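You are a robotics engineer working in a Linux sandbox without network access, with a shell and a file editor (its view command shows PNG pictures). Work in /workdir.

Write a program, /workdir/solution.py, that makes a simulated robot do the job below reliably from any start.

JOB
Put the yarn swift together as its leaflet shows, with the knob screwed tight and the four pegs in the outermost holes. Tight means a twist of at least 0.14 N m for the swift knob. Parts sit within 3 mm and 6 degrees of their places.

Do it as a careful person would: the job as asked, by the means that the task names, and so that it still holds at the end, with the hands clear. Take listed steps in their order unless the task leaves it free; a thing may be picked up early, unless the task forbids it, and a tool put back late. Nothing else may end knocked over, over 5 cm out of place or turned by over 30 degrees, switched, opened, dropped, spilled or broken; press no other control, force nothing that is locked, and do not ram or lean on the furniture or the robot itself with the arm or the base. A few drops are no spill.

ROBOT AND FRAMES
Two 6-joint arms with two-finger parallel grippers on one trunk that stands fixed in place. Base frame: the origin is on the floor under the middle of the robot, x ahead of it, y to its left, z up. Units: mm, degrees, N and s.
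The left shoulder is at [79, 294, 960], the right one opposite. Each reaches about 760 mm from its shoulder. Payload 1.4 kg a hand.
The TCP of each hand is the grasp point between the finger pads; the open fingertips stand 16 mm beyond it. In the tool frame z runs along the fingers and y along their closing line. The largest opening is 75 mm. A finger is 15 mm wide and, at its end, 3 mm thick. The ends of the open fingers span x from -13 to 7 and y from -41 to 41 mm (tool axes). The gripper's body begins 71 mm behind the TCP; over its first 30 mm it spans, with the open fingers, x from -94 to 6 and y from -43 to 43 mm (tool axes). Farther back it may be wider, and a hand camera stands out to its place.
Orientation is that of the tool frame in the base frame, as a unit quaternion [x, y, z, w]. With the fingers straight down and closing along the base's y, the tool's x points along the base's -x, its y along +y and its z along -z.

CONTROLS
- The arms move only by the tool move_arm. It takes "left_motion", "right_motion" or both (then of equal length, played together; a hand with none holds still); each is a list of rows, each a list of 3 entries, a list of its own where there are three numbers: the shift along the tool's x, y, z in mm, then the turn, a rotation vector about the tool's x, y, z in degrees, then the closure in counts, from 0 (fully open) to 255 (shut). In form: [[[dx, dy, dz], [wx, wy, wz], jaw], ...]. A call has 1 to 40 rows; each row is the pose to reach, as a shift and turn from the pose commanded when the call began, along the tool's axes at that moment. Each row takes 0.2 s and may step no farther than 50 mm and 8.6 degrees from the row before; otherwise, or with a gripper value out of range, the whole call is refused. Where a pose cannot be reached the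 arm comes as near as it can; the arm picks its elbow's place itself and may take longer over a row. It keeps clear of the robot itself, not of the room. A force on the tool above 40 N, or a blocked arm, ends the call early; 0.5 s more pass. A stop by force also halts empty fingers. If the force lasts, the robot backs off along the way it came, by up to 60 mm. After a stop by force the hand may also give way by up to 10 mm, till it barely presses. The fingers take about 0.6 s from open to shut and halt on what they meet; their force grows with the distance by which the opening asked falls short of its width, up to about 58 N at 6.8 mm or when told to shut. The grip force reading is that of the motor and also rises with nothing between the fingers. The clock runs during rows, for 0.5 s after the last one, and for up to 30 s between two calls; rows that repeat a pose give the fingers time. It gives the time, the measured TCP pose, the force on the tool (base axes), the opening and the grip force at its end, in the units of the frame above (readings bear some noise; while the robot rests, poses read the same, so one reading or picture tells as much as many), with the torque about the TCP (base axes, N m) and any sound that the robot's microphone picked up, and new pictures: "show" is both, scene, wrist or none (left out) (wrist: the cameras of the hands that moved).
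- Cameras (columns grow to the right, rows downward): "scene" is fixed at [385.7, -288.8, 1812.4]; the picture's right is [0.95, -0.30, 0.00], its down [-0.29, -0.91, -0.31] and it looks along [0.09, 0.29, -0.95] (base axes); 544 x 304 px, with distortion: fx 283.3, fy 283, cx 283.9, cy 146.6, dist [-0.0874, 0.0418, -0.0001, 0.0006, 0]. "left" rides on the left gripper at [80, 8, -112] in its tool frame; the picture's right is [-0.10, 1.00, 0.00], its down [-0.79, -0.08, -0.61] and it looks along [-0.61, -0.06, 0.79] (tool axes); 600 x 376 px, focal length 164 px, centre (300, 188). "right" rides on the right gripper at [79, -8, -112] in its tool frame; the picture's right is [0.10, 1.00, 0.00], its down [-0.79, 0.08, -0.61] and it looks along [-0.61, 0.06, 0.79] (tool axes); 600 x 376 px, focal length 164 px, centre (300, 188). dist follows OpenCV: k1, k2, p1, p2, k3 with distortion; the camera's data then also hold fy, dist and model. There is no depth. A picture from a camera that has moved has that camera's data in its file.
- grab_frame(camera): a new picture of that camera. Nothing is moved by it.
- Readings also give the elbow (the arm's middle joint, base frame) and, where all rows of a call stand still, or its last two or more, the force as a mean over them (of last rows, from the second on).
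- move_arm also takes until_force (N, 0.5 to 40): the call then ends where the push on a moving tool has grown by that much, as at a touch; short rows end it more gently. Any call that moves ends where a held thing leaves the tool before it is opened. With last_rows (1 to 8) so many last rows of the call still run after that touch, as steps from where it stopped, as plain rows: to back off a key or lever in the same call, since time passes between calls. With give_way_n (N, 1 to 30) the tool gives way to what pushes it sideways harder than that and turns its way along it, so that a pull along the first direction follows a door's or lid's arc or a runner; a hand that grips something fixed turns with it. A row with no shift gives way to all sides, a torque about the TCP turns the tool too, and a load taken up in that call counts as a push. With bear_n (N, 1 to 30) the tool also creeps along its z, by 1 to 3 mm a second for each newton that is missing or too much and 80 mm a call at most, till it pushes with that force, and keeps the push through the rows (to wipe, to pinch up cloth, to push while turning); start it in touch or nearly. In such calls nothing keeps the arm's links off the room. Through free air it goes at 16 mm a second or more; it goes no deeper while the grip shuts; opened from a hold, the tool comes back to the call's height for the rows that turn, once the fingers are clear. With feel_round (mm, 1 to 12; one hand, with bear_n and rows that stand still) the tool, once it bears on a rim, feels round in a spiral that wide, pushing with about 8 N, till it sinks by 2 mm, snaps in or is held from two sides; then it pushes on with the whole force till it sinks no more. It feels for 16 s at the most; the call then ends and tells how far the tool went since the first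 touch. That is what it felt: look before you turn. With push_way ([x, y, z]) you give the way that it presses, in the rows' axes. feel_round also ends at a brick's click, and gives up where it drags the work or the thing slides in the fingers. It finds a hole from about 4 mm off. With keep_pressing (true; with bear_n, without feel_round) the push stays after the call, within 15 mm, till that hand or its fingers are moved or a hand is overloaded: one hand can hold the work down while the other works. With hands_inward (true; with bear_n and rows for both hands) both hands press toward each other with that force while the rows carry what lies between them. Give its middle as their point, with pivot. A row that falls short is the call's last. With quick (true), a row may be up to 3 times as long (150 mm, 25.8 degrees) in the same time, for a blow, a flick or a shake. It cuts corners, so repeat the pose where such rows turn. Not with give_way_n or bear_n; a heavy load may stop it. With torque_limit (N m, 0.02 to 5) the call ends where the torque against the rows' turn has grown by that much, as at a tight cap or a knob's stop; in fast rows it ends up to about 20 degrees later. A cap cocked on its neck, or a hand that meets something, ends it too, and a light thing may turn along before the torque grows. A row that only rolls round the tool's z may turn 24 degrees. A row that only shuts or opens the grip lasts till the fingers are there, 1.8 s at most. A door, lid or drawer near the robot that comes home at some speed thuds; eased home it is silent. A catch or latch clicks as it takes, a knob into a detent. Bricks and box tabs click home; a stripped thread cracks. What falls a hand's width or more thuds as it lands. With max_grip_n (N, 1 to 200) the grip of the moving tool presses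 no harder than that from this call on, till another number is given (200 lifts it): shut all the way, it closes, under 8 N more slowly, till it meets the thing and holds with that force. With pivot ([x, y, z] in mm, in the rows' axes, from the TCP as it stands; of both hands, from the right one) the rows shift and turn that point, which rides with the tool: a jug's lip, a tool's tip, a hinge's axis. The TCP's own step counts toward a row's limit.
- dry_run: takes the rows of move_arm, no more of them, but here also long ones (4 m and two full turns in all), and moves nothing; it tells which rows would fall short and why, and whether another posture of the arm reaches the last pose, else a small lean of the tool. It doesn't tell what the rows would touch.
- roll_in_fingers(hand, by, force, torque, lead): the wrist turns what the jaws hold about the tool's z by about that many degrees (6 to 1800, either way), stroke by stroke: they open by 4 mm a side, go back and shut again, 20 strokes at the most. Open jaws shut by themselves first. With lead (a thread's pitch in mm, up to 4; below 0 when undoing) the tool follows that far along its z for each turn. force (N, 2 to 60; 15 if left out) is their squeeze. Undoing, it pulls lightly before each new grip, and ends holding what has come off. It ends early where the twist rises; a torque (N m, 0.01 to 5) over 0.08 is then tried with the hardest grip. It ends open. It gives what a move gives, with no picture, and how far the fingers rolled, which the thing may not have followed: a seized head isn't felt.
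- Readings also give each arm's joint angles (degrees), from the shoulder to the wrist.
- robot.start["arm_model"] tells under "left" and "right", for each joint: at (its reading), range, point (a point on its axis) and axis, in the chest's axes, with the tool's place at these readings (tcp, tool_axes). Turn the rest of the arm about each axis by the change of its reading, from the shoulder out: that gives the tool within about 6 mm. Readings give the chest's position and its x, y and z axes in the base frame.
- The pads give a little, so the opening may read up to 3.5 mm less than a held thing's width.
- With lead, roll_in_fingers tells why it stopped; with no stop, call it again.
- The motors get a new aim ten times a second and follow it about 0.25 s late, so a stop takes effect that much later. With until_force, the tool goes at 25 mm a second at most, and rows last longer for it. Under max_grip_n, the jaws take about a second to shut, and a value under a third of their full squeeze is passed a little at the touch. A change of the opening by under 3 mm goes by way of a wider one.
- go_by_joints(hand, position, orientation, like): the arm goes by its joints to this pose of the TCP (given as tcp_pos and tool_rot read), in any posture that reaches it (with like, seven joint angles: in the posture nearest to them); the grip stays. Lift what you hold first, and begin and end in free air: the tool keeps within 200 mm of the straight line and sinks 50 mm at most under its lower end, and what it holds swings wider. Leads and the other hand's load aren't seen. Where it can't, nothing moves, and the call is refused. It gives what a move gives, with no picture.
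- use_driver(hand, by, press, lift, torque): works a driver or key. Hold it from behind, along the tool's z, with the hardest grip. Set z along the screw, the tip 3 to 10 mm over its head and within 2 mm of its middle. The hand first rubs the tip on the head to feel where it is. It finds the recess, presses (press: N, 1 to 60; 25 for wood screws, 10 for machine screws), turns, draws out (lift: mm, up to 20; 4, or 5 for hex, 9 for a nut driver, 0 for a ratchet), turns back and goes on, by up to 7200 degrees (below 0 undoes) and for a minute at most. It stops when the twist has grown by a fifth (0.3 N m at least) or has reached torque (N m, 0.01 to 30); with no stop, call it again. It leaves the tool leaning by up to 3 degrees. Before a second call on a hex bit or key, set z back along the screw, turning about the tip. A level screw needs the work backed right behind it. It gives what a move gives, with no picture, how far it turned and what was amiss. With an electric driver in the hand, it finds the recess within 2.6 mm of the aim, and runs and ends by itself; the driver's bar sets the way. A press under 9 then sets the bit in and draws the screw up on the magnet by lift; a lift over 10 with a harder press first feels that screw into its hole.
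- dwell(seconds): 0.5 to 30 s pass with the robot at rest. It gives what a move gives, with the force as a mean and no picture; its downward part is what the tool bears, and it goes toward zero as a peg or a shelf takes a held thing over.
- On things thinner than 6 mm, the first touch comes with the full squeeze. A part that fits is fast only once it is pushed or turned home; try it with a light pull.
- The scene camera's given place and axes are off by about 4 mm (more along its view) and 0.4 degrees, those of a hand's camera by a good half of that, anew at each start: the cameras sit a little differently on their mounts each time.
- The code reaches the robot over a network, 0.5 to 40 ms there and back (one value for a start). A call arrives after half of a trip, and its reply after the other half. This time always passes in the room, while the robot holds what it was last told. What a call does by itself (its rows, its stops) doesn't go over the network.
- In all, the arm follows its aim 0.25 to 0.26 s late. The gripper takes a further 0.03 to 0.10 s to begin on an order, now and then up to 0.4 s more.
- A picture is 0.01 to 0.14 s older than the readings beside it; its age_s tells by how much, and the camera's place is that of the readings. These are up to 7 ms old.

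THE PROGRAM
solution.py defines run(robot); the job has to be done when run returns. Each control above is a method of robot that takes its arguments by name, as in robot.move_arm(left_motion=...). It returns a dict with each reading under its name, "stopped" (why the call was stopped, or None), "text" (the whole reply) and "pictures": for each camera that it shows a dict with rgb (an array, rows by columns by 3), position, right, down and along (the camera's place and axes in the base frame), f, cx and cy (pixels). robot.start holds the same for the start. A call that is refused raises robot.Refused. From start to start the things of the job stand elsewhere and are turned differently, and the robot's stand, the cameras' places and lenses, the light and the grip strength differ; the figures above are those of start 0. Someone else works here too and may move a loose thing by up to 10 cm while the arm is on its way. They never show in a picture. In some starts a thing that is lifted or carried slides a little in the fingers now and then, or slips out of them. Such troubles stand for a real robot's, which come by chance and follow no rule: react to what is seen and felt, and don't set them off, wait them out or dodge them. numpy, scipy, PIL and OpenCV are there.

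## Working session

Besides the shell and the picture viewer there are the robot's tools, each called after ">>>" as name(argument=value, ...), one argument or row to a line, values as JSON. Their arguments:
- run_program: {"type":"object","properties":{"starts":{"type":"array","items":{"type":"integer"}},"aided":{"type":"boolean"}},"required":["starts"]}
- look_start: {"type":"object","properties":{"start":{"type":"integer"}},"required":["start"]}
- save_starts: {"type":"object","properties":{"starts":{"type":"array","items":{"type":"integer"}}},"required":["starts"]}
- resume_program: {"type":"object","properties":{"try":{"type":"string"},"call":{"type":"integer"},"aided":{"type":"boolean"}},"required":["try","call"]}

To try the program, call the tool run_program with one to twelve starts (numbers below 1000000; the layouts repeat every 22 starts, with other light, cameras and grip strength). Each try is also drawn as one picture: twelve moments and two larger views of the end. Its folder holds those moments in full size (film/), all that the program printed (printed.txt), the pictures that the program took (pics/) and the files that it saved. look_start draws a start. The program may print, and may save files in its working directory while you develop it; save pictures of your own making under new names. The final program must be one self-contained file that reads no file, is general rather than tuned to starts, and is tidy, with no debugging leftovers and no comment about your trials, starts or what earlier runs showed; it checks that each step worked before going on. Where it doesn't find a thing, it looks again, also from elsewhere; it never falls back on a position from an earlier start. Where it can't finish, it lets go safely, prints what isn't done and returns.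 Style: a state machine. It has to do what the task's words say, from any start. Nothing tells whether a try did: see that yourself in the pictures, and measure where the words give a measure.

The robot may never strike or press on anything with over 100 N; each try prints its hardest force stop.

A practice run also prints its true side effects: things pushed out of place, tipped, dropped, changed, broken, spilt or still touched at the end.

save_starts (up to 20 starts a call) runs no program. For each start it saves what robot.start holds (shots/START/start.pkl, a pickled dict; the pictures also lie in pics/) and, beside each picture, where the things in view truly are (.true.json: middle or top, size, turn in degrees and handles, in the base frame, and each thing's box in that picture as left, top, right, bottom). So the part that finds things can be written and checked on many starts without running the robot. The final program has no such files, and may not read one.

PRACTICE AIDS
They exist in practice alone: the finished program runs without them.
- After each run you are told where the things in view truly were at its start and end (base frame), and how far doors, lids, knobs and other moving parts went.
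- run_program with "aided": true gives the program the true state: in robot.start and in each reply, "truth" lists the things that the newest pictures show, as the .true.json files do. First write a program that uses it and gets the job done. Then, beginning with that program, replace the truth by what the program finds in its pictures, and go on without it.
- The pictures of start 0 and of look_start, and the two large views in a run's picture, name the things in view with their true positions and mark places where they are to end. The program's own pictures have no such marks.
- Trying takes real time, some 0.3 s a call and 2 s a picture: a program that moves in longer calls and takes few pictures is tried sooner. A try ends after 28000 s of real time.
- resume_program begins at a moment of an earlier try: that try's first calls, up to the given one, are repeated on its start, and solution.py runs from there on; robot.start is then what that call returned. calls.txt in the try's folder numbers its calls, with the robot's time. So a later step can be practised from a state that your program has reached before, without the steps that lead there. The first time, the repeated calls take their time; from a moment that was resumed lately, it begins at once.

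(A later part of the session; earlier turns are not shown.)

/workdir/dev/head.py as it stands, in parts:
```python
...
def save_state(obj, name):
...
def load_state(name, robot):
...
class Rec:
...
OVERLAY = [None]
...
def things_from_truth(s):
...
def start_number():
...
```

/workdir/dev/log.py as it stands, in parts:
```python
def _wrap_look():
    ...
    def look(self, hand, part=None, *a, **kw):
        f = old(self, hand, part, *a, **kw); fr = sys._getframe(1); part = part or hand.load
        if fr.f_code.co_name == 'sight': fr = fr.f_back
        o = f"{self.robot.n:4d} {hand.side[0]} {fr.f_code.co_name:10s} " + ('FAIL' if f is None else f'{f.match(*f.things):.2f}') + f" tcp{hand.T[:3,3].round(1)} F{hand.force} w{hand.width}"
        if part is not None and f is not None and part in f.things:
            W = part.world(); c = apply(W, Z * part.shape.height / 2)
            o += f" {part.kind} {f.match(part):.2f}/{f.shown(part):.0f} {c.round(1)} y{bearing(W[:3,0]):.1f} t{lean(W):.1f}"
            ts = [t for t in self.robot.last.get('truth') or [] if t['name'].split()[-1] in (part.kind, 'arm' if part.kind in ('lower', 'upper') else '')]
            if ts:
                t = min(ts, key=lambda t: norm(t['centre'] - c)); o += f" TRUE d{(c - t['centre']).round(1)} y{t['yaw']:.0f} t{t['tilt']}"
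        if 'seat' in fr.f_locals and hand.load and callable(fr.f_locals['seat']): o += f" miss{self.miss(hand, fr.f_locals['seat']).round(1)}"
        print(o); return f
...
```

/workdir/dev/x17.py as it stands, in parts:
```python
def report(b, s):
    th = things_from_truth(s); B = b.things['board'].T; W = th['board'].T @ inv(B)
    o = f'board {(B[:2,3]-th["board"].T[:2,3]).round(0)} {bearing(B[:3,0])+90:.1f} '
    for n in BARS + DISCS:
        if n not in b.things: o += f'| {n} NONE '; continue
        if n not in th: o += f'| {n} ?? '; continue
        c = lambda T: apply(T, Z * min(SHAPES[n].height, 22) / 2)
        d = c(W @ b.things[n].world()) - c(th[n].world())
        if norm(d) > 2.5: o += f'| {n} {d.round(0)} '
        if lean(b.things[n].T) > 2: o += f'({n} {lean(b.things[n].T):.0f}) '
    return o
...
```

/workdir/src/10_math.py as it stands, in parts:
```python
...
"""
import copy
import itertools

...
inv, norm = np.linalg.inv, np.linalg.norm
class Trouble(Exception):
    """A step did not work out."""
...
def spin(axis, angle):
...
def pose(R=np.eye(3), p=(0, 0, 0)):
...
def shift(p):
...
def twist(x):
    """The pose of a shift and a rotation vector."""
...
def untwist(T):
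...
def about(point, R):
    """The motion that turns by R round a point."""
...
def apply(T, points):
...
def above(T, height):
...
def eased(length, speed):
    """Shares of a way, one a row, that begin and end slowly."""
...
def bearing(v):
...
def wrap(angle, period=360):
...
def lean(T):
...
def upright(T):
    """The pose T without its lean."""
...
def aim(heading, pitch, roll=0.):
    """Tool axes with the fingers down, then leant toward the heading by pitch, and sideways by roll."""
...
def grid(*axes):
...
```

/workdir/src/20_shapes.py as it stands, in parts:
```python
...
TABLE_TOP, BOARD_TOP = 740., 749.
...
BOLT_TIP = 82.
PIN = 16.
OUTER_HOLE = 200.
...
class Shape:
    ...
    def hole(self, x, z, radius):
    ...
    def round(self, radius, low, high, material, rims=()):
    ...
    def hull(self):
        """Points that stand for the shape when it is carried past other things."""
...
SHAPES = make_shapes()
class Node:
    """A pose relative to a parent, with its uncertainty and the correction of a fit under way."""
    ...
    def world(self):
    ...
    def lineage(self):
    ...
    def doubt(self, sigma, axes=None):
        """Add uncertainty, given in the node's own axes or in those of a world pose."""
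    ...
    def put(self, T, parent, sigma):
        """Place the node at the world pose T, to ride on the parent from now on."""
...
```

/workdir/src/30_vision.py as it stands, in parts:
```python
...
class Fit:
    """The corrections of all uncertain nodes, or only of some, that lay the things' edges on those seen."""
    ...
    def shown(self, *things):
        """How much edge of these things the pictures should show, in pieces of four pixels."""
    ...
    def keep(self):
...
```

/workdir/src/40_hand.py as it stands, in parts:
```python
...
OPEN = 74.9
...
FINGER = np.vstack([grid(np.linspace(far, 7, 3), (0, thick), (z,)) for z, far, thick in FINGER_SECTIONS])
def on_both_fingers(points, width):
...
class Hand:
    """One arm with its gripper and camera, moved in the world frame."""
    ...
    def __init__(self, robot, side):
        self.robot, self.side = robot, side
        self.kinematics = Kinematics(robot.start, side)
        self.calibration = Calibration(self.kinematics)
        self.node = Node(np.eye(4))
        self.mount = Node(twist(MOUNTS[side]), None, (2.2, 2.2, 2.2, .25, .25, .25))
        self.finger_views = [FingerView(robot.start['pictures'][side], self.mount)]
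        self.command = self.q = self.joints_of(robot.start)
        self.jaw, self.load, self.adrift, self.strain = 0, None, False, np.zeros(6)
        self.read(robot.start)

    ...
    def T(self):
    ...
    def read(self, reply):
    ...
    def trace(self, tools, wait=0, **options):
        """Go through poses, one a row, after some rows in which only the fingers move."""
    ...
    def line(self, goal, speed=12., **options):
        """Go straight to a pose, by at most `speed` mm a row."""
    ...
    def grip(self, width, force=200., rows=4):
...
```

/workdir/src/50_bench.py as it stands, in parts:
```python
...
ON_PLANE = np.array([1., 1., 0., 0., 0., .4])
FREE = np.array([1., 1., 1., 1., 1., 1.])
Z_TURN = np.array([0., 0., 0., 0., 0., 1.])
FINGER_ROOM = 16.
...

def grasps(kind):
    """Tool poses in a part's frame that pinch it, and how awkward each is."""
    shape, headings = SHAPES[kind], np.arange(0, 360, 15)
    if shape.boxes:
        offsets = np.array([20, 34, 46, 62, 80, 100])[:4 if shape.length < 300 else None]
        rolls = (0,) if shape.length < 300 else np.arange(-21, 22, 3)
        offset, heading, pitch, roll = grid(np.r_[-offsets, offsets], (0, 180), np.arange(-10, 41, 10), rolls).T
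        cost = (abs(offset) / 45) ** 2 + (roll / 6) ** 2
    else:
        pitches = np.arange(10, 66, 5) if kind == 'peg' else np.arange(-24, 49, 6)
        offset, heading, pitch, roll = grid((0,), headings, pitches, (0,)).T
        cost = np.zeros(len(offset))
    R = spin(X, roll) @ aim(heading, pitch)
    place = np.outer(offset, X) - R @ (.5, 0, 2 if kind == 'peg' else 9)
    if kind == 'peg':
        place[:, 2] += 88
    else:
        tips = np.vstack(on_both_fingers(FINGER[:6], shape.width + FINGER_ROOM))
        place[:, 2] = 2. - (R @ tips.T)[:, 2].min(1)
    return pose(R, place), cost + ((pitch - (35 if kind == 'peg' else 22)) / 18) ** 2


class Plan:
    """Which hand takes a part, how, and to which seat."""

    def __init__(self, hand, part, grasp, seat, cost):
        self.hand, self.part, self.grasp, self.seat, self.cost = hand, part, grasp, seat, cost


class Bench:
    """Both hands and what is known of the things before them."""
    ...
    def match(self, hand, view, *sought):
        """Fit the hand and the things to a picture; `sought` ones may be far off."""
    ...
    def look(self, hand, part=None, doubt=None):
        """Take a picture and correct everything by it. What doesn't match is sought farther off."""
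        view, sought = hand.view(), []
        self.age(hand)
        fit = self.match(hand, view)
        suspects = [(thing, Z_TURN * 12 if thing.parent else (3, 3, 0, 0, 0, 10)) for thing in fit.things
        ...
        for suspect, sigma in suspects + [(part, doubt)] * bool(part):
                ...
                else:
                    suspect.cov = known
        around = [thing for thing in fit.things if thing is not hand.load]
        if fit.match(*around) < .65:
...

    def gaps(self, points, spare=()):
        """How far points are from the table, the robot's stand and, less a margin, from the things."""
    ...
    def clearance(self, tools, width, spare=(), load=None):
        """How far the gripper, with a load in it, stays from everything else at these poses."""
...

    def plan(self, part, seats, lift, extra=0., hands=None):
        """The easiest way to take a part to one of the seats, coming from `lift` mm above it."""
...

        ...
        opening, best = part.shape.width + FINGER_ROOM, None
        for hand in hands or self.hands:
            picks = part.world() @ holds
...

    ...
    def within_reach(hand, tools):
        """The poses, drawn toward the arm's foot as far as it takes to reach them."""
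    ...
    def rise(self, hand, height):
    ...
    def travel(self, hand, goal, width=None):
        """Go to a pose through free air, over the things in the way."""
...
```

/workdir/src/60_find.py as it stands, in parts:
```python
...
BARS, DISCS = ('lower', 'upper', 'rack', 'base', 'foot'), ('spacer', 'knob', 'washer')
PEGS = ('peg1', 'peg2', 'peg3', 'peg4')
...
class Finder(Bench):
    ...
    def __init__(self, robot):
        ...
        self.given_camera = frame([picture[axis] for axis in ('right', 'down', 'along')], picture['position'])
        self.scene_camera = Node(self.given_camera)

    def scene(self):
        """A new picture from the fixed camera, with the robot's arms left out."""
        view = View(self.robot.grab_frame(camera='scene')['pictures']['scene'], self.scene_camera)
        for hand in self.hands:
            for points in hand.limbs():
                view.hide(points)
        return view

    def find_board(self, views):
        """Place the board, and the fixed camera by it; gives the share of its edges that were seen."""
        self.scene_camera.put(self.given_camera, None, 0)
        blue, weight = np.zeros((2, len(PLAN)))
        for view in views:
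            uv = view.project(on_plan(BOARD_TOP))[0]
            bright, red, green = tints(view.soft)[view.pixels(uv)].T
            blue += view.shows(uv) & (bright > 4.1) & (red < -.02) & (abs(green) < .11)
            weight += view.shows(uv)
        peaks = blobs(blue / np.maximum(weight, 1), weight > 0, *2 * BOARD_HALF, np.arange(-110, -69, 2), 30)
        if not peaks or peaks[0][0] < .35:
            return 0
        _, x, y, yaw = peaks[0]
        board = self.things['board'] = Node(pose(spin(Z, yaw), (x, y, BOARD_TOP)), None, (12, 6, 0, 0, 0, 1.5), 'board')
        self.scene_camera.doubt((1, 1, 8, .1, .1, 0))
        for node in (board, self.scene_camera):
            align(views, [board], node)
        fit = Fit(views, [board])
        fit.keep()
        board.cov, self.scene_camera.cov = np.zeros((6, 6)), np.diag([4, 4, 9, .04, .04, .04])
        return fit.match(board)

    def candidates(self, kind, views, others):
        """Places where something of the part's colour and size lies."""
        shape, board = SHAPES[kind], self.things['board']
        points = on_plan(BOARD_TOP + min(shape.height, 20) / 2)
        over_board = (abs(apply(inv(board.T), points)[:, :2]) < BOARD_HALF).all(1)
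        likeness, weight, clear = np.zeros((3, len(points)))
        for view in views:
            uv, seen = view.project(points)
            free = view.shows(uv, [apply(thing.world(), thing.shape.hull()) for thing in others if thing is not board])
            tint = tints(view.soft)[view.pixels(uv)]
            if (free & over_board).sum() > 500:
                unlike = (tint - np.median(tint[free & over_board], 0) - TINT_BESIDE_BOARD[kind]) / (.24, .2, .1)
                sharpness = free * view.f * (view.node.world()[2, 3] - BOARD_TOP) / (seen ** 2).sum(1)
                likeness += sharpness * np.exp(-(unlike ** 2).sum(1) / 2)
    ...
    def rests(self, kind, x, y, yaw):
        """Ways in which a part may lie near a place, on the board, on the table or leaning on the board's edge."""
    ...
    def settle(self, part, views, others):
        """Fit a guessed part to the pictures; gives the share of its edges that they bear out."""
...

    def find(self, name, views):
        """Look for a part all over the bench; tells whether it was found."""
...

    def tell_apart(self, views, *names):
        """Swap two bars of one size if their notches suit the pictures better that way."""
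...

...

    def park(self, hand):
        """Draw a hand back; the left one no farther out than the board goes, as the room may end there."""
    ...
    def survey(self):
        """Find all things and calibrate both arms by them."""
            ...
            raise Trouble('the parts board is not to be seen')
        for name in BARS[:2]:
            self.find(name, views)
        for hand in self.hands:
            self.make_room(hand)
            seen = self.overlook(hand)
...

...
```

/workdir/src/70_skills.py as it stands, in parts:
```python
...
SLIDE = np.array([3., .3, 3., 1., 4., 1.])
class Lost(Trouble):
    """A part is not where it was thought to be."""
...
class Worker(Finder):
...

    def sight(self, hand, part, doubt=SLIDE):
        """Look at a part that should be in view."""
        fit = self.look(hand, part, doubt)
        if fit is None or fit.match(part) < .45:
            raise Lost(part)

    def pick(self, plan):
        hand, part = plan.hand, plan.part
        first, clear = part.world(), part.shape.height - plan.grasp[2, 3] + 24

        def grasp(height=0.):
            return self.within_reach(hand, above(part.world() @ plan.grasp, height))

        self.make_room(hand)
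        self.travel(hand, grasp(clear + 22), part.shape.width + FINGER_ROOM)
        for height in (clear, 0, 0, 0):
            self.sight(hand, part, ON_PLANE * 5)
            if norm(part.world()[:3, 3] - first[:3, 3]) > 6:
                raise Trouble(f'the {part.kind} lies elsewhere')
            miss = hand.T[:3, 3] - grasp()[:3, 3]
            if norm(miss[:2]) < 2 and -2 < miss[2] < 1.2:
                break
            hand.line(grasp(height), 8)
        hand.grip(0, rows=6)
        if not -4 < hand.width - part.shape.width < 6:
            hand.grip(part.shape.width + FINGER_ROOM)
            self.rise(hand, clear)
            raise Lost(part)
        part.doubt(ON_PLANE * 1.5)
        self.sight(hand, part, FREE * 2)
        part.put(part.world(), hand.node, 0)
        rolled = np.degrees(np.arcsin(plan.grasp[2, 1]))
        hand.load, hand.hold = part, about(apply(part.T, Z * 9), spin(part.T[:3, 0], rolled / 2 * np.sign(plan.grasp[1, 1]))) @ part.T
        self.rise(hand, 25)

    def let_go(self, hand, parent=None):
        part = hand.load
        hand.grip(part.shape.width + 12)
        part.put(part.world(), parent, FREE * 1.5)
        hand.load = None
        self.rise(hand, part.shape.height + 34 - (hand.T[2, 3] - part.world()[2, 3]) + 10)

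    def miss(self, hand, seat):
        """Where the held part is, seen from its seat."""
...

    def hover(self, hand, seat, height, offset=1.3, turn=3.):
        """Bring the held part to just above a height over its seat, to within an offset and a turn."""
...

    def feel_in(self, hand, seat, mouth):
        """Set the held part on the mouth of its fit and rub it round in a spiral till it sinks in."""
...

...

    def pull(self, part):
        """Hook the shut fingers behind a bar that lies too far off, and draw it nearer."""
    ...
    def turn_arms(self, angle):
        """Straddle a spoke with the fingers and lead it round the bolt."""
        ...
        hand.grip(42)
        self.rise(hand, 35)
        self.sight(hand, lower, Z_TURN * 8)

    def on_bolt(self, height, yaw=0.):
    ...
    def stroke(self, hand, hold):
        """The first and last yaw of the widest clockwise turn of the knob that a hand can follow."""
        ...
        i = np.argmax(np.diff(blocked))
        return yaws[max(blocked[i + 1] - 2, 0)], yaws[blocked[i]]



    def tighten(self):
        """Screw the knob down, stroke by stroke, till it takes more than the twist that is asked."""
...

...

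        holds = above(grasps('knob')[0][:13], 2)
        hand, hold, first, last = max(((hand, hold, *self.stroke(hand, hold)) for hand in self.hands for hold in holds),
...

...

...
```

View /workdir/v/s.png

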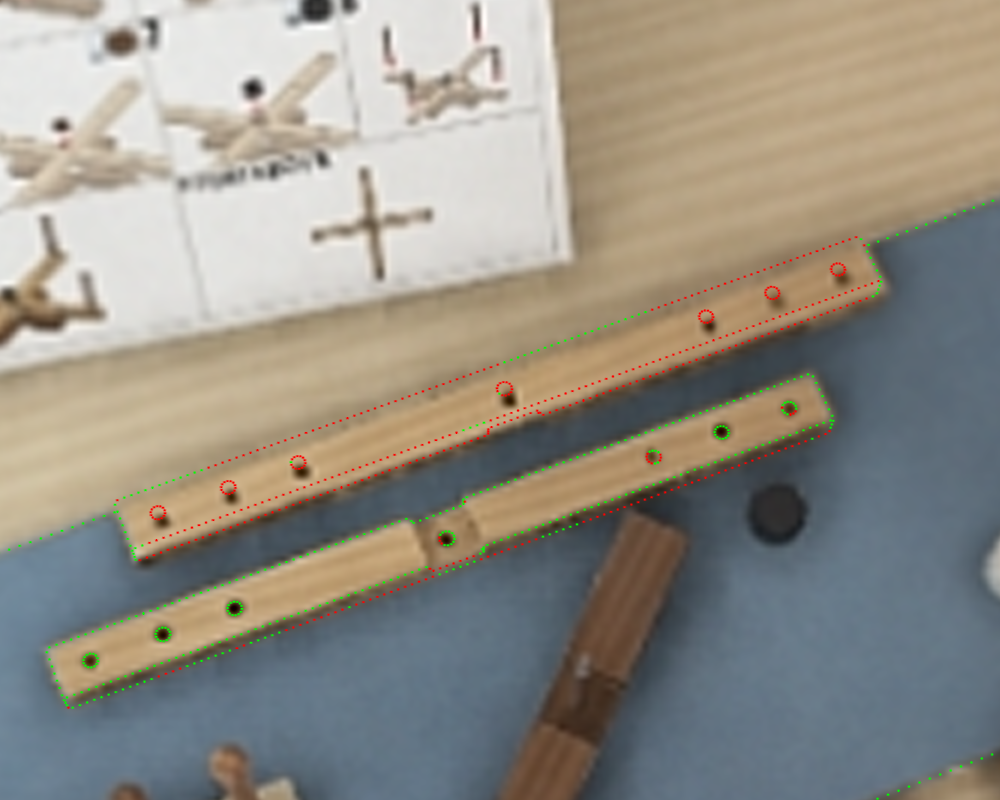

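```bash
cd /workdir && python - <<'E'
s=open('src/60_find.py').read()
old=s[s.index("    def find(self, name, views):"):s.index("    def tell_apart(")]
new='''    def find(self, name, views, least=1.05):
        """Look for a part all over the bench; tells whether it was found."""
        kind, part = name.rstrip('1234'), self.things.get(name) or self.astray.get(name)
        others = [thing for thing in self.things.values() if part not in thing.lineage()]
        best, most = None, least
        for score, x, y, yaw in self.candidates(kind, views, others):
            far = part is not None and norm(part.world()[:2, 3] - (x, y)) > 150
            for guess in self.rests(kind, x, y, yaw) if score + .9 > most else ():
                merit = score + self.settle(guess, views, others) - .15 * far
                if merit > most:
                    best, most = guess, merit
        if best is None:
            return False
        if part is None:
            part = best
        elif best.shape.boxes and best.T[:3, 0] @ part.world()[:3, 0] < 0:
            best.T = best.T @ pose(spin(Z, 180))
        part.T, part.cov, part.parent = best.T, best.cov * 4, None
        self.things[name] = self.astray.pop(name, part)
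        if kind == 'rack':
            for peg, x in zip(PEGS, (75, 25, -25, -75)):
                self.things.setdefault(peg, Node(shift((x, 0, 4)), part, (.3, .3, 0, .7, .7, 0), 'peg'))
        return True

'''
s=s.replace(old,new)
s=s.replace("        self.scene_camera = Node(self.given_camera)\n","        self.scene_camera, self.astray = Node(self.given_camera), {}\n")
s=s.replace('''        for name in BARS[:2]:
            self.find(name, views)
''','''        for name in BARS[:2]:
            if self.find(name, views, .75):
                self.things[name].doubt(ON_PLANE * 4)
''')
old=s[s.index("        for hand in self.hands:\n            self.make_room(hand)\n            seen"):]
new='''        for hand in self.hands:
            seen = list(itertools.islice(self.overlook(hand), 2))
            if len(seen) < 2:
                raise Trouble(f'the {hand.side} camera does not make out the board')
            views += seen
        self.things = dict(board=self.things['board'])
        for name in BARS + DISCS:
            if not self.find(name, views):
                self.search(name)
        self.tell_apart(views, 'lower', 'upper')
        self.tell_apart(views, 'base', 'foot')
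        Fit(views, list(self.things.values()), (3, 2)).keep()

    def make_room(self, hand):
        for other in self.hands:
            if other is not hand:
                self.park(other)

    def overlook(self, hand):
        """Yields pictures from high above the hand's half of the board."""
        side, (x, y) = 1 if hand.side == 'left' else -1, self.things['board'].T[:2, 3]
        self.make_room(hand)
        for heading, pitch, ahead, aside, height in ((20, 0, -110, 290, 970), (55, 20, -90, 190, 945),
                                                     (0, 10, -160, 200, 990), (35, -10, -40, 260, 950)):
            tool = pose(aim(-side * heading, pitch), (x + ahead, y * .7 + side * aside, height))
            self.travel(hand, self.within_reach(hand, tool), OPEN)
            if self.look(hand):
                yield self.view

    def search(self, name):
        """Look for a part in new pictures, from more and more places, the nearest first."""
        if name in self.things and not any(thing.parent is self.things[name] for thing in self.things.values()):
            self.astray[name] = self.things.pop(name)
        last = self.things.get(name) or self.astray.get(name)
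        views = []
        for hand in self.hands if last and last.world()[1, 3] > 0 else self.hands[::-1]:
            for view in self.overlook(hand):
                views.append(view)
                if len(views) > 1 and self.find(name, views + [self.scene()]):
                    return
        raise Trouble(f'the {name} is not to be found')


'''
s=s.replace(old,new)
open('src/60_find.py','w').write(s)

s=open('src/50_bench.py').read()
old=s[s.index("def grasps(kind):"):s.index("class Plan:")]
new='''def grasps(kind):
    """Tool poses in a part's frame that pinch it, and how awkward each is."""
    shape, headings = SHAPES[kind], np.arange(0, 360, 15)
    if shape.boxes:
        offsets = np.array([20, 34, 46, 62, 80, 100])[:4 if shape.length < 300 else None]
        rolls, lifts = ((-8, 0, 8), (0, 5)) if shape.length < 300 else (np.arange(-21, 22, 3), (0,))
        offset, heading, pitch, roll, lift = grid(np.r_[-offsets, offsets], (0, 180), range(-10, 41, 10), rolls, lifts).T
    elif kind == 'peg':
        offset, heading, pitch, roll, lift = grid((0,), headings, range(10, 66, 5), (0,), (0,)).T
    else:
        offset, heading, pitch, roll, lift = grid((0,), headings, range(-24, 49, 6), (0,), (0, 4)).T
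    R = spin(X, roll) @ aim(heading, pitch)
    place = np.outer(offset, X) - R @ (.5, 0, 2 if kind == 'peg' else 9)
    if kind == 'peg':
        place[:, 2] += 88
    else:
        tips = np.vstack(on_both_fingers(FINGER[:6], shape.width + FINGER_ROOM))
        place[:, 2] = 2. + lift - (R @ tips.T)[:, 2].min(1)
    cost = (offset / 45) ** 2 + (roll / 6) ** 2 + lift / 2 + ((pitch - (35 if kind == 'peg' else 22)) / 18) ** 2
    return pose(R, place), cost


'''
s=s.replace(old,new)
s=s.replace("around = [thing for thing in fit.things if thing is not hand.load]","around = [thing for thing in fit.things if thing is not hand.load and (thing is not part or thing.parent)]")
open('src/50_bench.py','w').write(s)

s=open('src/70_skills.py').read()
old=s[s.index("    def sight("):s.index("    def miss(")]
new='''    def sight(self, hand, part, doubt=SLIDE):
        """Look at a part that should be in view."""
        for width in (1, 2.5):
            fit = self.look(hand, part, np.multiply(doubt, width))
            if fit and fit.match(part) > .45:
                return
        raise Lost(part)

    def pick(self, plan):
        """Close in on a part, looking on the way, and pinch it."""
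        hand, part = plan.hand, plan.part
        first, clear = part.world(), part.shape.height - plan.grasp[2, 3] + 24

        def grasp(height=0.):
            return self.within_reach(hand, above(part.world() @ plan.grasp, height))

        self.make_room(hand)
        self.travel(hand, grasp(clear + 22), part.shape.width + FINGER_ROOM)
        for height in (clear, 0, 0, 0):
            self.sight(hand, part, ON_PLANE * 5)
            if norm(part.world()[:3, 3] - first[:3, 3]) > 6:
                raise Trouble(f'the {part.kind} lies elsewhere')
            miss = hand.T[:3, 3] - grasp()[:3, 3]
            if norm(miss[:2]) < 2 and -2 < miss[2] < 1.2:
                break
            hand.line(grasp(height), 8)
        hand.grip(0, rows=6)
        if not -4 < hand.width - part.shape.width < 6:
            raise Lost(part)
        part.doubt(ON_PLANE * 1.5)
        self.sight(hand, part, FREE * 2)
        hand.origin = part.world()
        part.put(part.world(), hand.node, 0)
        rolled = np.degrees(np.arcsin(plan.grasp[2, 1])) * np.sign(plan.grasp[1, 1])
        hand.load, hand.hold = part, about(apply(part.T, Z * 9), spin(part.T[:3, 0], rolled / 2)) @ part.T

    def let_go(self, hand, parent=None):
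        part = hand.load
        hand.grip(part.shape.width + 12)
        part.put(part.world(), parent, FREE * 1.5)
        hand.load = None
        self.rise(hand, part.world()[2, 3] + part.shape.height + 34 - hand.T[2, 3])

'''
s=s.replace(old,new)
old=s[s.index("    def feel_in("):s.index("    def pull(")]
new='''    def approach(self, hand, seat, mouth):
        """Carry the held part over its seat; it meets bolt or hole `mouth` mm above that."""
        if norm(self.miss(hand, seat)[:2]) > 15:
            self.rise(hand, 25)
            self.travel(hand, self.within_reach(hand, above(seat(), mouth + 22) @ inv(hand.load.T)))
        else:
            self.rise(hand, max(mouth + 6 - self.miss(hand, seat)[2], 4))
        self.hover(hand, seat, mouth)

    def rub(self, hand, seat, height, *radii):
        """Press the held part on the mouth of its fit and lead it round in one turn of a spiral."""
        shares = np.arange(1, 15) / 14
        round_trip = shift(spin(Z, shares * 360)[:, :, 0] * np.interp(shares, (0, 1), radii)[:, None])
        hand.trace(round_trip @ above(seat(), height) @ inv(hand.load.T), push=-6 * Z, at=seat()[:3, 3])

    def thread(self, hand, seat, mouth):
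        """Get the hole of the held part over the bolt."""
        def is_on():
            miss = self.miss(hand, seat)
            return miss[2] < mouth - 4 and norm(miss[:2]) < 7

        for _ in range(3):
            if is_on():
                return
            self.approach(hand, seat, mouth)
            hand.line(above(seat(), mouth - 7) @ inv(hand.load.T), 3)
            for radii in ((1, 3), (3, 4.5), (4.5, 6)):
                if not is_on():
                    self.rub(hand, seat, mouth - 3, *radii)
        if not is_on():
            raise Trouble(f'the {hand.load.kind} does not go on the bolt')

    def bed(self, hand, seat):
        """Slide the held part down the bolt, and rock it where it sticks."""
        part, turns = hand.load, np.linspace(0, 4 * np.pi, 17)[1:]
        if part.kind in ('foot', 'upper') and self.miss(hand, seat)[2] > 14:
            hand.line(above(seat(), 16) @ inv(part.T), 5)
            self.hover(hand, seat, 9, 4, .6)
        hand.line(above(seat(), -3) @ inv(part.T), 4)
        self.sight(hand, part)
        for size in (1.2, 2.2):
            if self.miss(hand, seat)[2] > 3:
                rocking = twist(np.outer(np.sin(turns), (1, 0, 0, 0, 0, 0)) * size
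                                + np.outer(np.sin(turns / 2), (0, 1, 0, 0, 0, 1)) * size)
                hand.trace(above(seat(), -3) @ rocking @ inv(part.T), push=-3 * Z, at=seat()[:3, 3])
                self.sight(hand, part)

    def catch_thread(self, hand, mouth):
        """Set the held knob on the bolt and turn it till a light pull no longer lifts it."""
        knob = hand.load
        first, last = self.stroke(hand, inv(knob.T))

        def seat(yaw=first):
            return self.on_bolt(BOLT_TIP - mouth, yaw)

        for _ in range(3):
            self.approach(hand, seat, mouth)
            hand.line(above(seat(), mouth - 5) @ inv(knob.T), 3)
            for radii in ((1, 3), (3, 1)):
                self.rub(hand, seat, mouth - 3, *radii)
            sweep = min(first - last, 100)
            turn = above(seat(first - sweep * eased(sweep, 8)), mouth - 4) @ inv(knob.T)
            hand.trace(turn, push=-4 * Z)
            hand.line(above(turn[-1], 2), 3, push=3 * Z)
            self.sight(hand, knob)
            if self.miss(hand, seat)[2] < mouth - 1:
                hand.line(above(turn[-1], 1), 3)
                return
        raise Trouble('the knob does not catch the thread')

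    def plug(self, hand, seat, arm):
        """Sweep the held peg's pin over the hole till it drops in. The arm rocks at the lightest push."""
        peg, sweep = hand.load, 3.5 * np.sin(np.linspace(0, 2 * np.pi, 13)[1:])

        def depth():
            known = arm.cov
            arm.doubt((0, 0, 0, 0, 1, 0))
            self.sight(hand, arm, (0, 0, 0, 0, 2, 0))
            miss = self.miss(hand, seat)
            arm.T, arm.cov = upright(arm.T), known
            return miss[2] if norm(miss[:2]) < 4 else np.inf

        for _ in range(3):
            self.approach(hand, seat, PIN)
            hand.line(above(seat(), 9) @ inv(peg.T), 3)
            for aside in (0, 1.5, -1.5):
                along, across = arm.world()[:3, :2].T
                hand.trace(shift(np.outer(sweep, along) + aside * across) @ above(seat(), 9) @ inv(peg.T))
                if depth() < 11.5:
                    hand.line(seat() @ inv(peg.T), 3)
                    if depth() < 6:
                        return
                    break
        raise Trouble('the peg does not go into its hole')

'''
s=s.replace(old,new)
s=s.replace("        return yaws[max(blocked[i + 1] - 2, 0)], yaws[blocked[i]]\n\n\n\n","        return yaws[max(blocked[i + 1] - 2, 0)], yaws[blocked[i]]\n\n")
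s=s.replace("holds = above(grasps('knob')[0][:13], 2)","holds = above(grasps('knob')[0][:26:2], 2)")
s=s.replace('''        self.rise(hand, 35)
        self.sight(hand, lower, Z_TURN * 8)
''','''        self.rise(hand, 35)
        self.sight(hand, lower, Z_TURN * 8)
''')
s=s.rstrip('\n')+'\n\n\n'
open('src/70_skills.py','w').write(s)
s=open('src/40_hand.py').read()
s=s.replace("        self.jaw, self.load, self.adrift, self.strain = 0, None, False, np.zeros(6)\n","        self.jaw, self.adrift, self.strain = 0, False, np.zeros(6)\n        self.load = self.hold = self.origin = None\n")
open('src/40_hand.py','w').write(s)
E
cat > src/80_job.py <<'E'
# -------------------------------------------------------------------------------------- the job

STACK = dict(foot=0, spacer=20, lower=42, upper=42, washer=60, knob=72)
ANY_YAW = np.arange(0, 360, 15.)
LOWER_HEADING = 105
TRIES = 7


class Job(Worker):
    """The leaflet's steps as a state machine: each state is a method that returns the next one."""

    def __init__(self, robot):
        super().__init__(robot)
        self.done, self.failures = set(), collections.Counter()
        self.step, self.trouble = 'survey', None
        self.plan = self.holder = self.place = None

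    def run(self):
        state = self.begin
        while state:
            try:
                state = state()
            except (Trouble, self.robot.Refused) as trouble:
                self.trouble = trouble
                self.failures[self.step] += 1
                if state == self.give_up:
                    break
                state = self.recover if self.failures[self.step] < TRIES else self.give_up
        if self.left_to_do():
            print(f'Not done: {", ".join(self.left_to_do())}; {self.trouble}.')

    def left_to_do(self):
        return [step for step in ('survey', *STACK, 'tightening', *PEGS, 'inspection') if step not in self.done]

    def mouth(self):
        """How far over its seat the present part meets the bolt or the hole."""
        return PIN if self.step in PEGS else BOLT_TIP - STACK[self.step]

    def seat(self):
        return self.holder.world() @ self.place

    def seats(self):
        """Where the present part may go: what it would ride on, its pose on that, and a cost."""
        base, lower, upper = (self.things[name] for name in ('base', 'lower', 'upper'))
        if self.step in PEGS:
            taken = [self.things[peg].world()[:3, 3] for peg in PEGS if peg in self.done]
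            return [(arm, pose(spin(Z, yaw), (x, 0, arm.shape.height - PIN)), 0)
                    for arm in (lower, upper) for x in (-OUTER_HOLE, OUTER_HOLE) for yaw in ANY_YAW
                    if all(norm(apply(arm.world(), X * x) - place) > 20 for place in taken)]
        if self.step in ('foot', 'upper'):
            return [(base if self.step == 'foot' else lower, pose(spin(Z, yaw)), 0) for yaw in (90, 270)]
        if self.step == 'lower':
            return [(base, inv(base.world()) @ self.on_bolt(STACK['lower'], yaw), abs(wrap(yaw - LOWER_HEADING, 180)) / 5)
                    for yaw in ANY_YAW if self.arms_clear(np.array([yaw]))]
        return [(base, pose(spin(Z, yaw), Z * STACK[self.step]), 0) for yaw in ANY_YAW]

    def arms_clear(self, yaws):
        """Whether the crossed arms pass everything that isn't part of the swift at these yaws."""
        base, arms = self.things['base'], [self.things['lower'], self.things['upper']]
        cross = self.on_bolt(STACK['lower'], np.r_[yaws, yaws + 90])
        own = [thing for thing in self.things.values() if base in thing.lineage()] + arms
        return self.gaps(apply(cross, SHAPES['lower'].hull()), own).min() > 6

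    def planned(self):
        """Work out how to take the present part to a seat; tells whether there is a way."""
        holders, places, costs = zip(*self.seats())
        seats = np.array([holder.world() @ place for holder, place in zip(holders, places)])
        self.plan = self.best_plan(self.things[self.step], seats, self.mouth() + 10, np.array(costs))
        if self.plan:
            self.holder, self.place = holders[self.plan.seat], places[self.plan.seat]
        return self.plan is not None

    def skew(self):
        """By how much the arms have to turn to lie over the feet."""
        return -wrap(bearing(self.things['lower'].T[:3, 0]), 90)

    def may_turn(self, angle):
        return self.arms_clear(bearing(self.things['lower'].world()[:3, 0]) + np.linspace(0, angle, 2 + int(abs(angle) / 3)))

    def turn_by(self, angle):
        lower = self.things['lower']
        for _ in range(6):
            before = bearing(lower.T[:3, 0])
            self.turn_arms(angle)
            angle -= wrap(bearing(lower.T[:3, 0]) - before)
            if abs(angle) < 8:
                return

    # The states

    def begin(self):
        self.survey()
        self.done.add('survey')
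        return self.choose

    def choose(self):
        """Go on with the first step that isn't done."""
        if not self.left_to_do():
            return self.withdraw
        self.step = self.left_to_do()[0]
        return dict(survey=self.begin, tightening=self.screw_down, inspection=self.inspect).get(self.step, self.fetch)

    def fetch(self):
        if self.step not in self.things:
            self.search(self.step)
        if not self.planned():
            return self.bring_in_reach
        self.pick(self.plan)
        return self.insert

    def bring_in_reach(self):
        """Turn the arms out of the way, or draw a far bar nearer."""
        lower, part = self.things['lower'], self.things[self.step]
        self.failures[self.step] += .5
        if 'lower' in self.done:
            now = lower.T
            for angle in sorted(self.skew() + np.arange(-90, 91, 22.5), key=lambda a: abs(a) - 40 * (a == self.skew())):
                if abs(angle) > 8 and self.may_turn(angle):
                    lower.T = now @ pose(spin(Z, angle))
                    helps, lower.T = self.planned(), now
                    if helps:
                        self.turn_by(angle)
                        return self.fetch
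        if not part.shape.boxes or self.failures[self.step] > TRIES:
            raise Trouble(f'no hand can take the {self.step} to its place')
        self.pull(part)
        return self.fetch

    def insert(self):
        hand = self.plan.hand
        if self.step in PEGS:
            self.plug(hand, self.seat, self.holder)
        elif self.step == 'knob':
            self.catch_thread(hand, self.mouth())
        else:
            self.thread(hand, self.seat, self.mouth())
            self.bed(hand, self.seat)
        self.let_go(hand, self.holder)
        return self.verify

    def verify(self):
        """See that the part sits where it belongs now that it is let go."""
        part, place = self.plan.part, self.place
        self.sight(self.plan.hand, part, (1, 1, 4, 1, 1, 2))
        miss = part.T[:3, 3] - place[:3, 3]
        if self.step == 'knob':
            place = above(place, np.clip(miss[2], 0, self.mouth()))
        elif self.step == 'lower':
            place = pose(upright(part.T)[:3, :3], place[:3, 3])
        if norm(part.T[:3, 3] - place[:3, 3]) > 3.5 or lean(part.T) > 6:
            raise Trouble(f'the {self.step} does not sit right')
        part.put(self.holder.world() @ place, self.holder, (.6, .6, .3, *[.7 * (self.step in PEGS)] * 2, 0))
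        self.done.add(self.step)
        return self.choose

    def screw_down(self):
        self.tighten()
        self.done.add('tightening')
        return self.choose

    def inspect(self):
        """Turn the arms over the feet and look the swift over from both sides."""
        for _ in range(4):
            if abs(self.skew()) < 2.5:
                break
            self.turn_arms(self.skew())
        views = [view for hand in self.hands for view in itertools.islice(self.overlook(hand), 1, 2)]
        fit = Fit(views, list(self.things.values()), (2,))
        for name in ('foot', 'lower', 'upper', 'knob', *PEGS):
            if fit.shown(self.things[name]) > 8 and fit.match(self.things[name]) < .3:
                raise Trouble(f'the {name} does not show in its place')
        if abs(self.skew()) > 4:
            raise Trouble('the arms do not lie over the feet')
        self.done.add('inspection')
        return self.choose

    def recover(self):
        """After a trouble: go on with a part that is still held, else draw back and find what is lost."""
        lost = self.trouble.part if isinstance(self.trouble, Lost) else None
        for hand in self.hands:
            part = hand.load
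            if part and hand.width < part.shape.width - 6:
                part.put(upright(above(part.world(), BOARD_TOP - part.world()[2, 3])), None, 0)
                hand.load, lost = None, part
            elif part and self.failures[self.step] % 2 and lost is None:
                return self.insert
            elif part:
                self.put_back(hand)
            self.back_off(hand)
        if lost:
            while lost.parent and (lost.kind != 'peg' or lost.parent.kind == 'rack'):
                lost = lost.parent
            self.search(next(name for name, thing in self.things.items() if thing is lost))
        return self.choose

    def withdraw(self):
        for hand in self.hands:
            self.park(hand)

    def give_up(self):
        for hand in self.hands:
            if hand.load:
                self.put_back(hand)
            self.back_off(hand)
        return self.withdraw()


def run(robot):
    Job(robot).run()
E
python - <<'E'
import os; os.chdir('/workdir')
s=open('src/10_math.py').read()
s=s.replace("import copy\n","import collections\nimport copy\n"); open('src/10_math.py','w').write(s)
s=open('src/50_bench.py').read()
s=s.replace("def plan(self, part, seats, lift, extra=0., hands=None):","def best_plan(self, part, seats, lift, extra):").replace("for hand in hands or self.hands:","for hand in self.hands:"); open('src/50_bench.py','w').write(s)
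s=open('src/70_skills.py').read()
s=s.replace('''    def miss(self, hand, seat):''','''    def put_back(self, hand):
        """Set the held part down where it was taken from."""
        part = hand.load
        if norm(part.world()[:2, 3] - hand.origin[:2, 3]) > 15:
            self.rise(hand, max(BOARD_TOP + BOLT_TIP + 12 - part.world()[2, 3], 10))
            self.travel(hand, self.within_reach(hand, above(hand.origin, 30) @ inv(part.T)))
        hand.line(above(hand.origin, -1) @ inv(part.T), 4)
        self.let_go(hand)

    def back_off(self, hand):
        """Open the fingers and lift them from among the things."""
        if hand.adrift or self.clearance(hand.T, hand.width) < 15:
            hand.grip(min(hand.width + 12, OPEN))
            self.rise(hand, 60)

    def miss(self, hand, seat):''')
open('src/70_skills.py','w').write(s)
E
```

```text
(no output)
```

```bash
cd /workdir && cat > dev/full.py <<'E'
import builtins, traceback
_LOG = open('log.txt', 'w')
def log(*a): builtins.print(*a, file=_LOG); _LOG.flush()
def say(*a): builtins.print(*a); log(*a)
def _true(self, part, c):
    ts = [t for t in self.robot.last.get('truth') or [] if t['name'].split()[-1] in (part.kind, 'arm' if part.kind in ('lower', 'upper') else '')]
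    if not ts: return ''
    t = min(ts, key=lambda t: norm(t['centre'] - c)); return f" TRUE d{(c - t['centre']).round(1)} y{t['yaw']:.0f} t{t['tilt']}"
LOOK = Bench.look
def _look(self, hand, part=None, *a, **kw):
    f = LOOK(self, hand, part, *a, **kw); fr = sys._getframe(1); part = part or hand.load
    if fr.f_code.co_name == 'sight': fr = fr.f_back
    o = f"{self.robot.n:4d} {hand.side[0]} {fr.f_code.co_name:9s} " + ('FAIL' if f is None else f'{f.match(*f.things):.2f}') + f" {hand.T[:3,3].round(0)} F{hand.force.round(0)} w{hand.width}"
    if part is not None and f is not None and part in f.things:
        W = part.world(); c = apply(W, Z * part.shape.height / 2)
        o += f" {part.kind} {f.match(part):.2f}/{f.shown(part):.0f} {c.round(1)} y{bearing(W[:3,0]):.1f} t{lean(W):.1f}" + _true(self, part, c)
    if hand.load and fr.f_code.co_name != 'pick' and self.holder: o += f" miss{untwist(inv(self.holder.world()) @ hand.load.world() @ inv(self.place)).round(1)[3:]}{(apply(inv(self.holder.world()), hand.load.world()[:3,3]) - self.place[:3,3]).round(1)}"
    log(o); return f
Bench.look = _look
def desc(p):
    if p is None: return 'NONE'
    G=p.grasp; return f"{p.part.kind} {p.hand.side[0]} c{p.cost:4.1f} off{G[0,3]:4.0f} z{G[2,3]:.0f} pitch{np.degrees(np.arcsin(-G[2,0])):3.0f} roll{np.degrees(np.arcsin(G[2,1])):3.0f} seat{p.seat:2d}"
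def _t(self): return self.robot.last.get('t') or getattr(self.robot, 'tt', 0)
def _state(name):
    old = getattr(Job, name)
    def state(self):
        if name in ('choose', 'insert', 'recover'):
            v, t = self.view, self.trouble; self.view = None
            self.trouble = None; self.saved = (name, str(t), getattr(t, 'part', None)); save_state(self, f'state_{self.robot.n}.pkl'); self.view, self.trouble = v, t
        if name != 'choose': log(f'== {self.robot.n} t{_t(self)} {name} {self.step}')
        try: return old(self)
        except (Trouble, self.robot.Refused) as e:
            say(f'!! {self.robot.n} {self.step}/{name}: {str(e)[:150]}', [f.name for f in traceback.extract_tb(e.__traceback__)[2:5]]); raise
        finally:
            if name == 'begin' and 'board' in self.things: log(report(self, start_number()))
    setattr(Job, name, state)
for _n in 'begin choose fetch bring_in_reach insert verify screw_down inspect recover withdraw give_up'.split(): _state(_n)
def _note(cls, name, f):
    old = getattr(cls, name)
    def m(self, *a, **k):
        r = old(self, *a, **k); log(f'{self.robot.n:4d}   {name}', f(self, r, *a)); return r
    setattr(cls, name, m)
_note(Job, 'planned', lambda s, r: desc(s.plan))
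_note(Worker, 'rub', lambda s, r, h, seat, *a: f'{s.miss(h, seat)[:3].round(1)} F{h.force}')
_note(Worker, 'stroke', lambda s, r, *a: r) if 0 else 0
_note(Worker, 'turn_arms', lambda s, r, a: f"{a:.0f} skew {s.skew():.1f}")
_note(Finder, 'find', lambda s, r, n, *a: f"{n} {r} " + (f"{s.things[n].T[:3,3].round(0)} y{bearing(s.things[n].T[:3,0]):.0f} t{lean(s.things[n].T):.0f}" if r else ''))
_send = Hand.send
def send(self, *a, **k):
    _send(self, *a, **k); self.robot.tt = self.robot.last['t']; fr = sys._getframe(1)
    while fr.f_code.co_name in ('follow', 'trace', 'line', 'grip', 'rise'): fr = fr.f_back
    snd = [l for l in self.robot.last['text'].split('\n') if not l.startswith(('left', 'right', 'chest', 't:')) and l.strip()]
    if snd: log(f'{self.robot.n:4d}   {fr.f_code.co_name} TEXT', str(snd)[:200])
    if fr.f_code.co_name == 'tighten' and 'push' not in k and self.width < 40: log(f'{self.robot.n:4d}   twist {self.torque[2]} F{self.force}')
Hand.send = send
def report(b, s):
    th = things_from_truth(s); B = b.things['board'].T; W = th['board'].T @ inv(B)
    o = f'board {(B[:2,3]-th["board"].T[:2,3]).round(0)} {bearing(B[:3,0])+90:.1f} '
    for n in BARS + DISCS:
        if n not in b.things: o += f'| {n} NONE '; continue
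        if n not in th: o += f'| {n} ?? '; continue
        c = lambda T: apply(T, Z * min(SHAPES[n].height, 22) / 2)
        d = c(W @ b.things[n].world()) - c(th[n].world())
        if norm(d) > 2.5: o += f'| {n} {d.round(0)} '
        if lean(b.things[n].T) > 2: o += f'({n} {lean(b.things[n].T):.0f}) '
    return o
RESUME = None
def run(robot):
    if RESUME:
        n = int(RESUME.split('_')[-1].split('.')[0]); robot = Rec(robot, n); b = load_state(RESUME, robot)
        name, text, part = b.saved; b.trouble = Lost(part) if part else Trouble(text); b.begin = getattr(b, name)
    else:
        robot = Rec(robot); b = Job(robot)
    OVERLAY[0] = (robot, 'ov'); t = time.time()
    b.run(); say('END', b.left_to_do(), dict(b.failures), f'real {time.time() - t:.0f} cpu {time.process_time():.0f}')
E
dev/mk dev/head.py dev/full.py; for s in 3 9 2 14 17 18 20 7 12; do python dev/rp.py 032_start$s 2>&1 | tail -5; grep -E "^board|planned" /tmp/rp/x_start$s/log.txt; done
```

```text
replay ends at 14 move_arm
board [-2.  1.] 0.3 (foot 5) | spacer [-2. -0. -2.] 
  13   planned foot r c 0.9 off -37 z19 pitch 20 roll  0 seat 0
replay ends at 14 move_arm
board [-4. -6.] 0.1 (foot 9) 
  13   planned foot r c 0.9 off -37 z19 pitch 20 roll  0 seat 0
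replay ends at 14 move_arm
board [11. -5.] 0.2 
  13   planned foot r c 1.2 off  37 z19 pitch 20 roll  0 seat 1
replay ends at 13 move_arm
board [-8. 13.] 0.1 
  12   planned foot r c 1.0 off -37 z19 pitch 20 roll  0 seat 0
replay ends at 14 move_arm
board [ 8. -9.] -0.5 (spacer 16) 
  13   planned foot r c 0.9 off -37 z19 pitch 20 roll  0 seat 0
replay ends at 14 move_arm
board [1. 4.] 0.3 (washer 46) 
  13   planned foot r c 1.1 off -38 z19 pitch 30 roll  0 seat 0
replay ends at 14 move_arm
board [0. 9.] 0.4 (spacer 19) 
  13   planned foot r c 0.9 off -37 z19 pitch 20 roll  0 seat 0
replay ends at 14 move_arm
board [4. 1.] -0.0 (washer 39) 
  13   planned foot r c 1.0 off -37 z19 pitch 20 roll  0 seat 0
replay ends at 14 move_arm
board [ 5. -3.] 0.1 (washer 47) 
  13   planned foot r c 1.0 off -37 z19 pitch 20 roll  0 seat 0
```

>>> run_program(
  starts=[1,2],
  aided=true,
)

```text
start 1: the program ran to its end; ended at 915 s after 442 calls; force stops 0; side effects: none; picture: runs/033_start1/film.png
truly, at the start (base frame, mm): cross foot middle [391.0, -382.0, 759.0], turned -104.0 degrees; nylon spacer middle [568.0, -408.0, 760.0], turned 27.0 degrees; wooden washer middle [631.0, -457.0, 755.0], turned -116.0 degrees; swift arm middle [587.0, -97.0, 758.0], turned -90.0 degrees; swift arm middle [648.0, -157.0, 758.0], turned -90.0 degrees; skein peg middle [472.0, 203.0, 816.0], turned -90.0 degrees; skein peg middle [472.0, 153.0, 816.0], turned -90.0 degrees; skein peg middle [472.0, 103.0, 816.0], turned -90.0 degrees; skein peg middle [472.0, 53.0, 816.0], turned -90.0 degrees; swift knob middle [536.0, -468.0, 759.0], turned 136.0 degrees; swift base middle [472.0, -127.0, 790.0], turned -45.0 degrees; blue parts board middle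 [522.0, -127.0, 754.0], turned -90.0 degrees
truly, at the end (base frame, mm): cross foot middle [471.0, -125.0, 759.0], turned 44.0 degrees; nylon spacer middle [471.0, -125.0, 780.0], turned 82.0 degrees; wooden washer middle [471.0, -125.0, 815.0], turned -63.0 degrees; swift arm middle [472.0, -125.0, 800.0], turned -47.0 degrees; swift arm middle [472.0, -125.0, 800.0], turned -138.0 degrees; skein peg middle [620.0, 9.0, 856.0], turned -93.0 degrees; skein peg middle [609.0, -271.0, 856.0], turned -137.0 degrees; skein peg middle [323.0, -259.0, 856.0], turned -63.0 degrees; skein peg middle [334.0, 20.0, 856.0], turned -58.0 degrees; swift knob middle [471.0, -125.0, 832.0], turned -163.0 degrees
!! 117 upper/verify: the upper does not sit right []
!! 203 knob/insert: the knob does not catch the thread ['catch_thread']
END [] {'upper': 1, 'knob': 1} real 1917 cpu 86

start 2: the program ran to its end; ended at 252 s after 133 calls; force stops 0; side effects: none; picture: runs/033_start2/film.png
truly, at the start (base frame, mm): cross foot middle [472.0, -297.0, 759.0], turned -90.0 degrees; nylon spacer middle [470.0, -486.0, 751.0], turned 75.0 degrees; wooden washer middle [407.0, -216.0, 746.0], turned 119.0 degrees; swift arm middle [637.0, 3.0, 758.0], turned -90.0 degrees; swift arm middle [698.0, -57.0, 758.0], turned -90.0 degrees; skein peg middle [522.0, 303.0, 816.0], turned -90.0 degrees; skein peg middle [522.0, 253.0, 816.0], turned -90.0 degrees; skein peg middle [522.0, 203.0, 816.0], turned -90.0 degrees; skein peg middle [522.0, 153.0, 816.0], turned -90.0 degrees; swift knob middle [531.0, -154.0, 759.0], turned 151.0 degrees; swift base middle [522.0, -27.0, 790.0], turned -45.0 degrees; blue parts board middle [572.0, -27.0, 754.0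], turned -90.0 degrees
truly, at the end (base frame, mm): cross foot middle [523.0, -27.0, 759.0], turned -135.0 degrees; nylon spacer middle [523.0, -26.0, 780.0], turned 137.0 degrees; wooden washer middle [407.0, -216.0, 746.0], turned 119.0 degrees; swift arm middle [522.0, -27.0, 800.0], turned -76.0 degrees; swift arm middle [698.0, -57.0, 758.0], turned -90.0 degrees; skein peg middle [522.0, 303.0, 816.0], turned -90.0 degrees; skein peg middle [522.0, 253.0, 816.0], turned -90.0 degrees; skein peg middle [522.0, 203.0, 816.0], turned -90.0 degrees; skein peg middle [522.0, 153.0, 816.0], turned -90.0 degrees; swift knob middle [531.0, -154.0, 759.0], turned 151.0 degrees
!! 42 foot/verify: the foot does not sit right []
!! 51 foot/fetch: the foot is not where it was ['pick', 'sight']
!! 130 upper/bring_in_reach: the upper is out of reach ['pull']
!! 132 upper/bring_in_reach: the upper is out of reach ['pull']
!! 132 upper/bring_in_reach: the upper is out of reach ['pull']
!! 132 upper/bring_in_reach: the upper is out of reach ['pull']
!! 132 upper/bring_in_reach: the upper is out of reach ['pull']
Not done: upper, washer, knob, tightening, peg1, peg2, peg3, peg4, inspection; the upper is out of reach.
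END ['upper', 'washer', 'knob', 'tightening', 'peg1', 'peg2', 'peg3', 'peg4', 'inspection'] {'foot': 2, 'upper': 7.5} real 439 cpu 61
```

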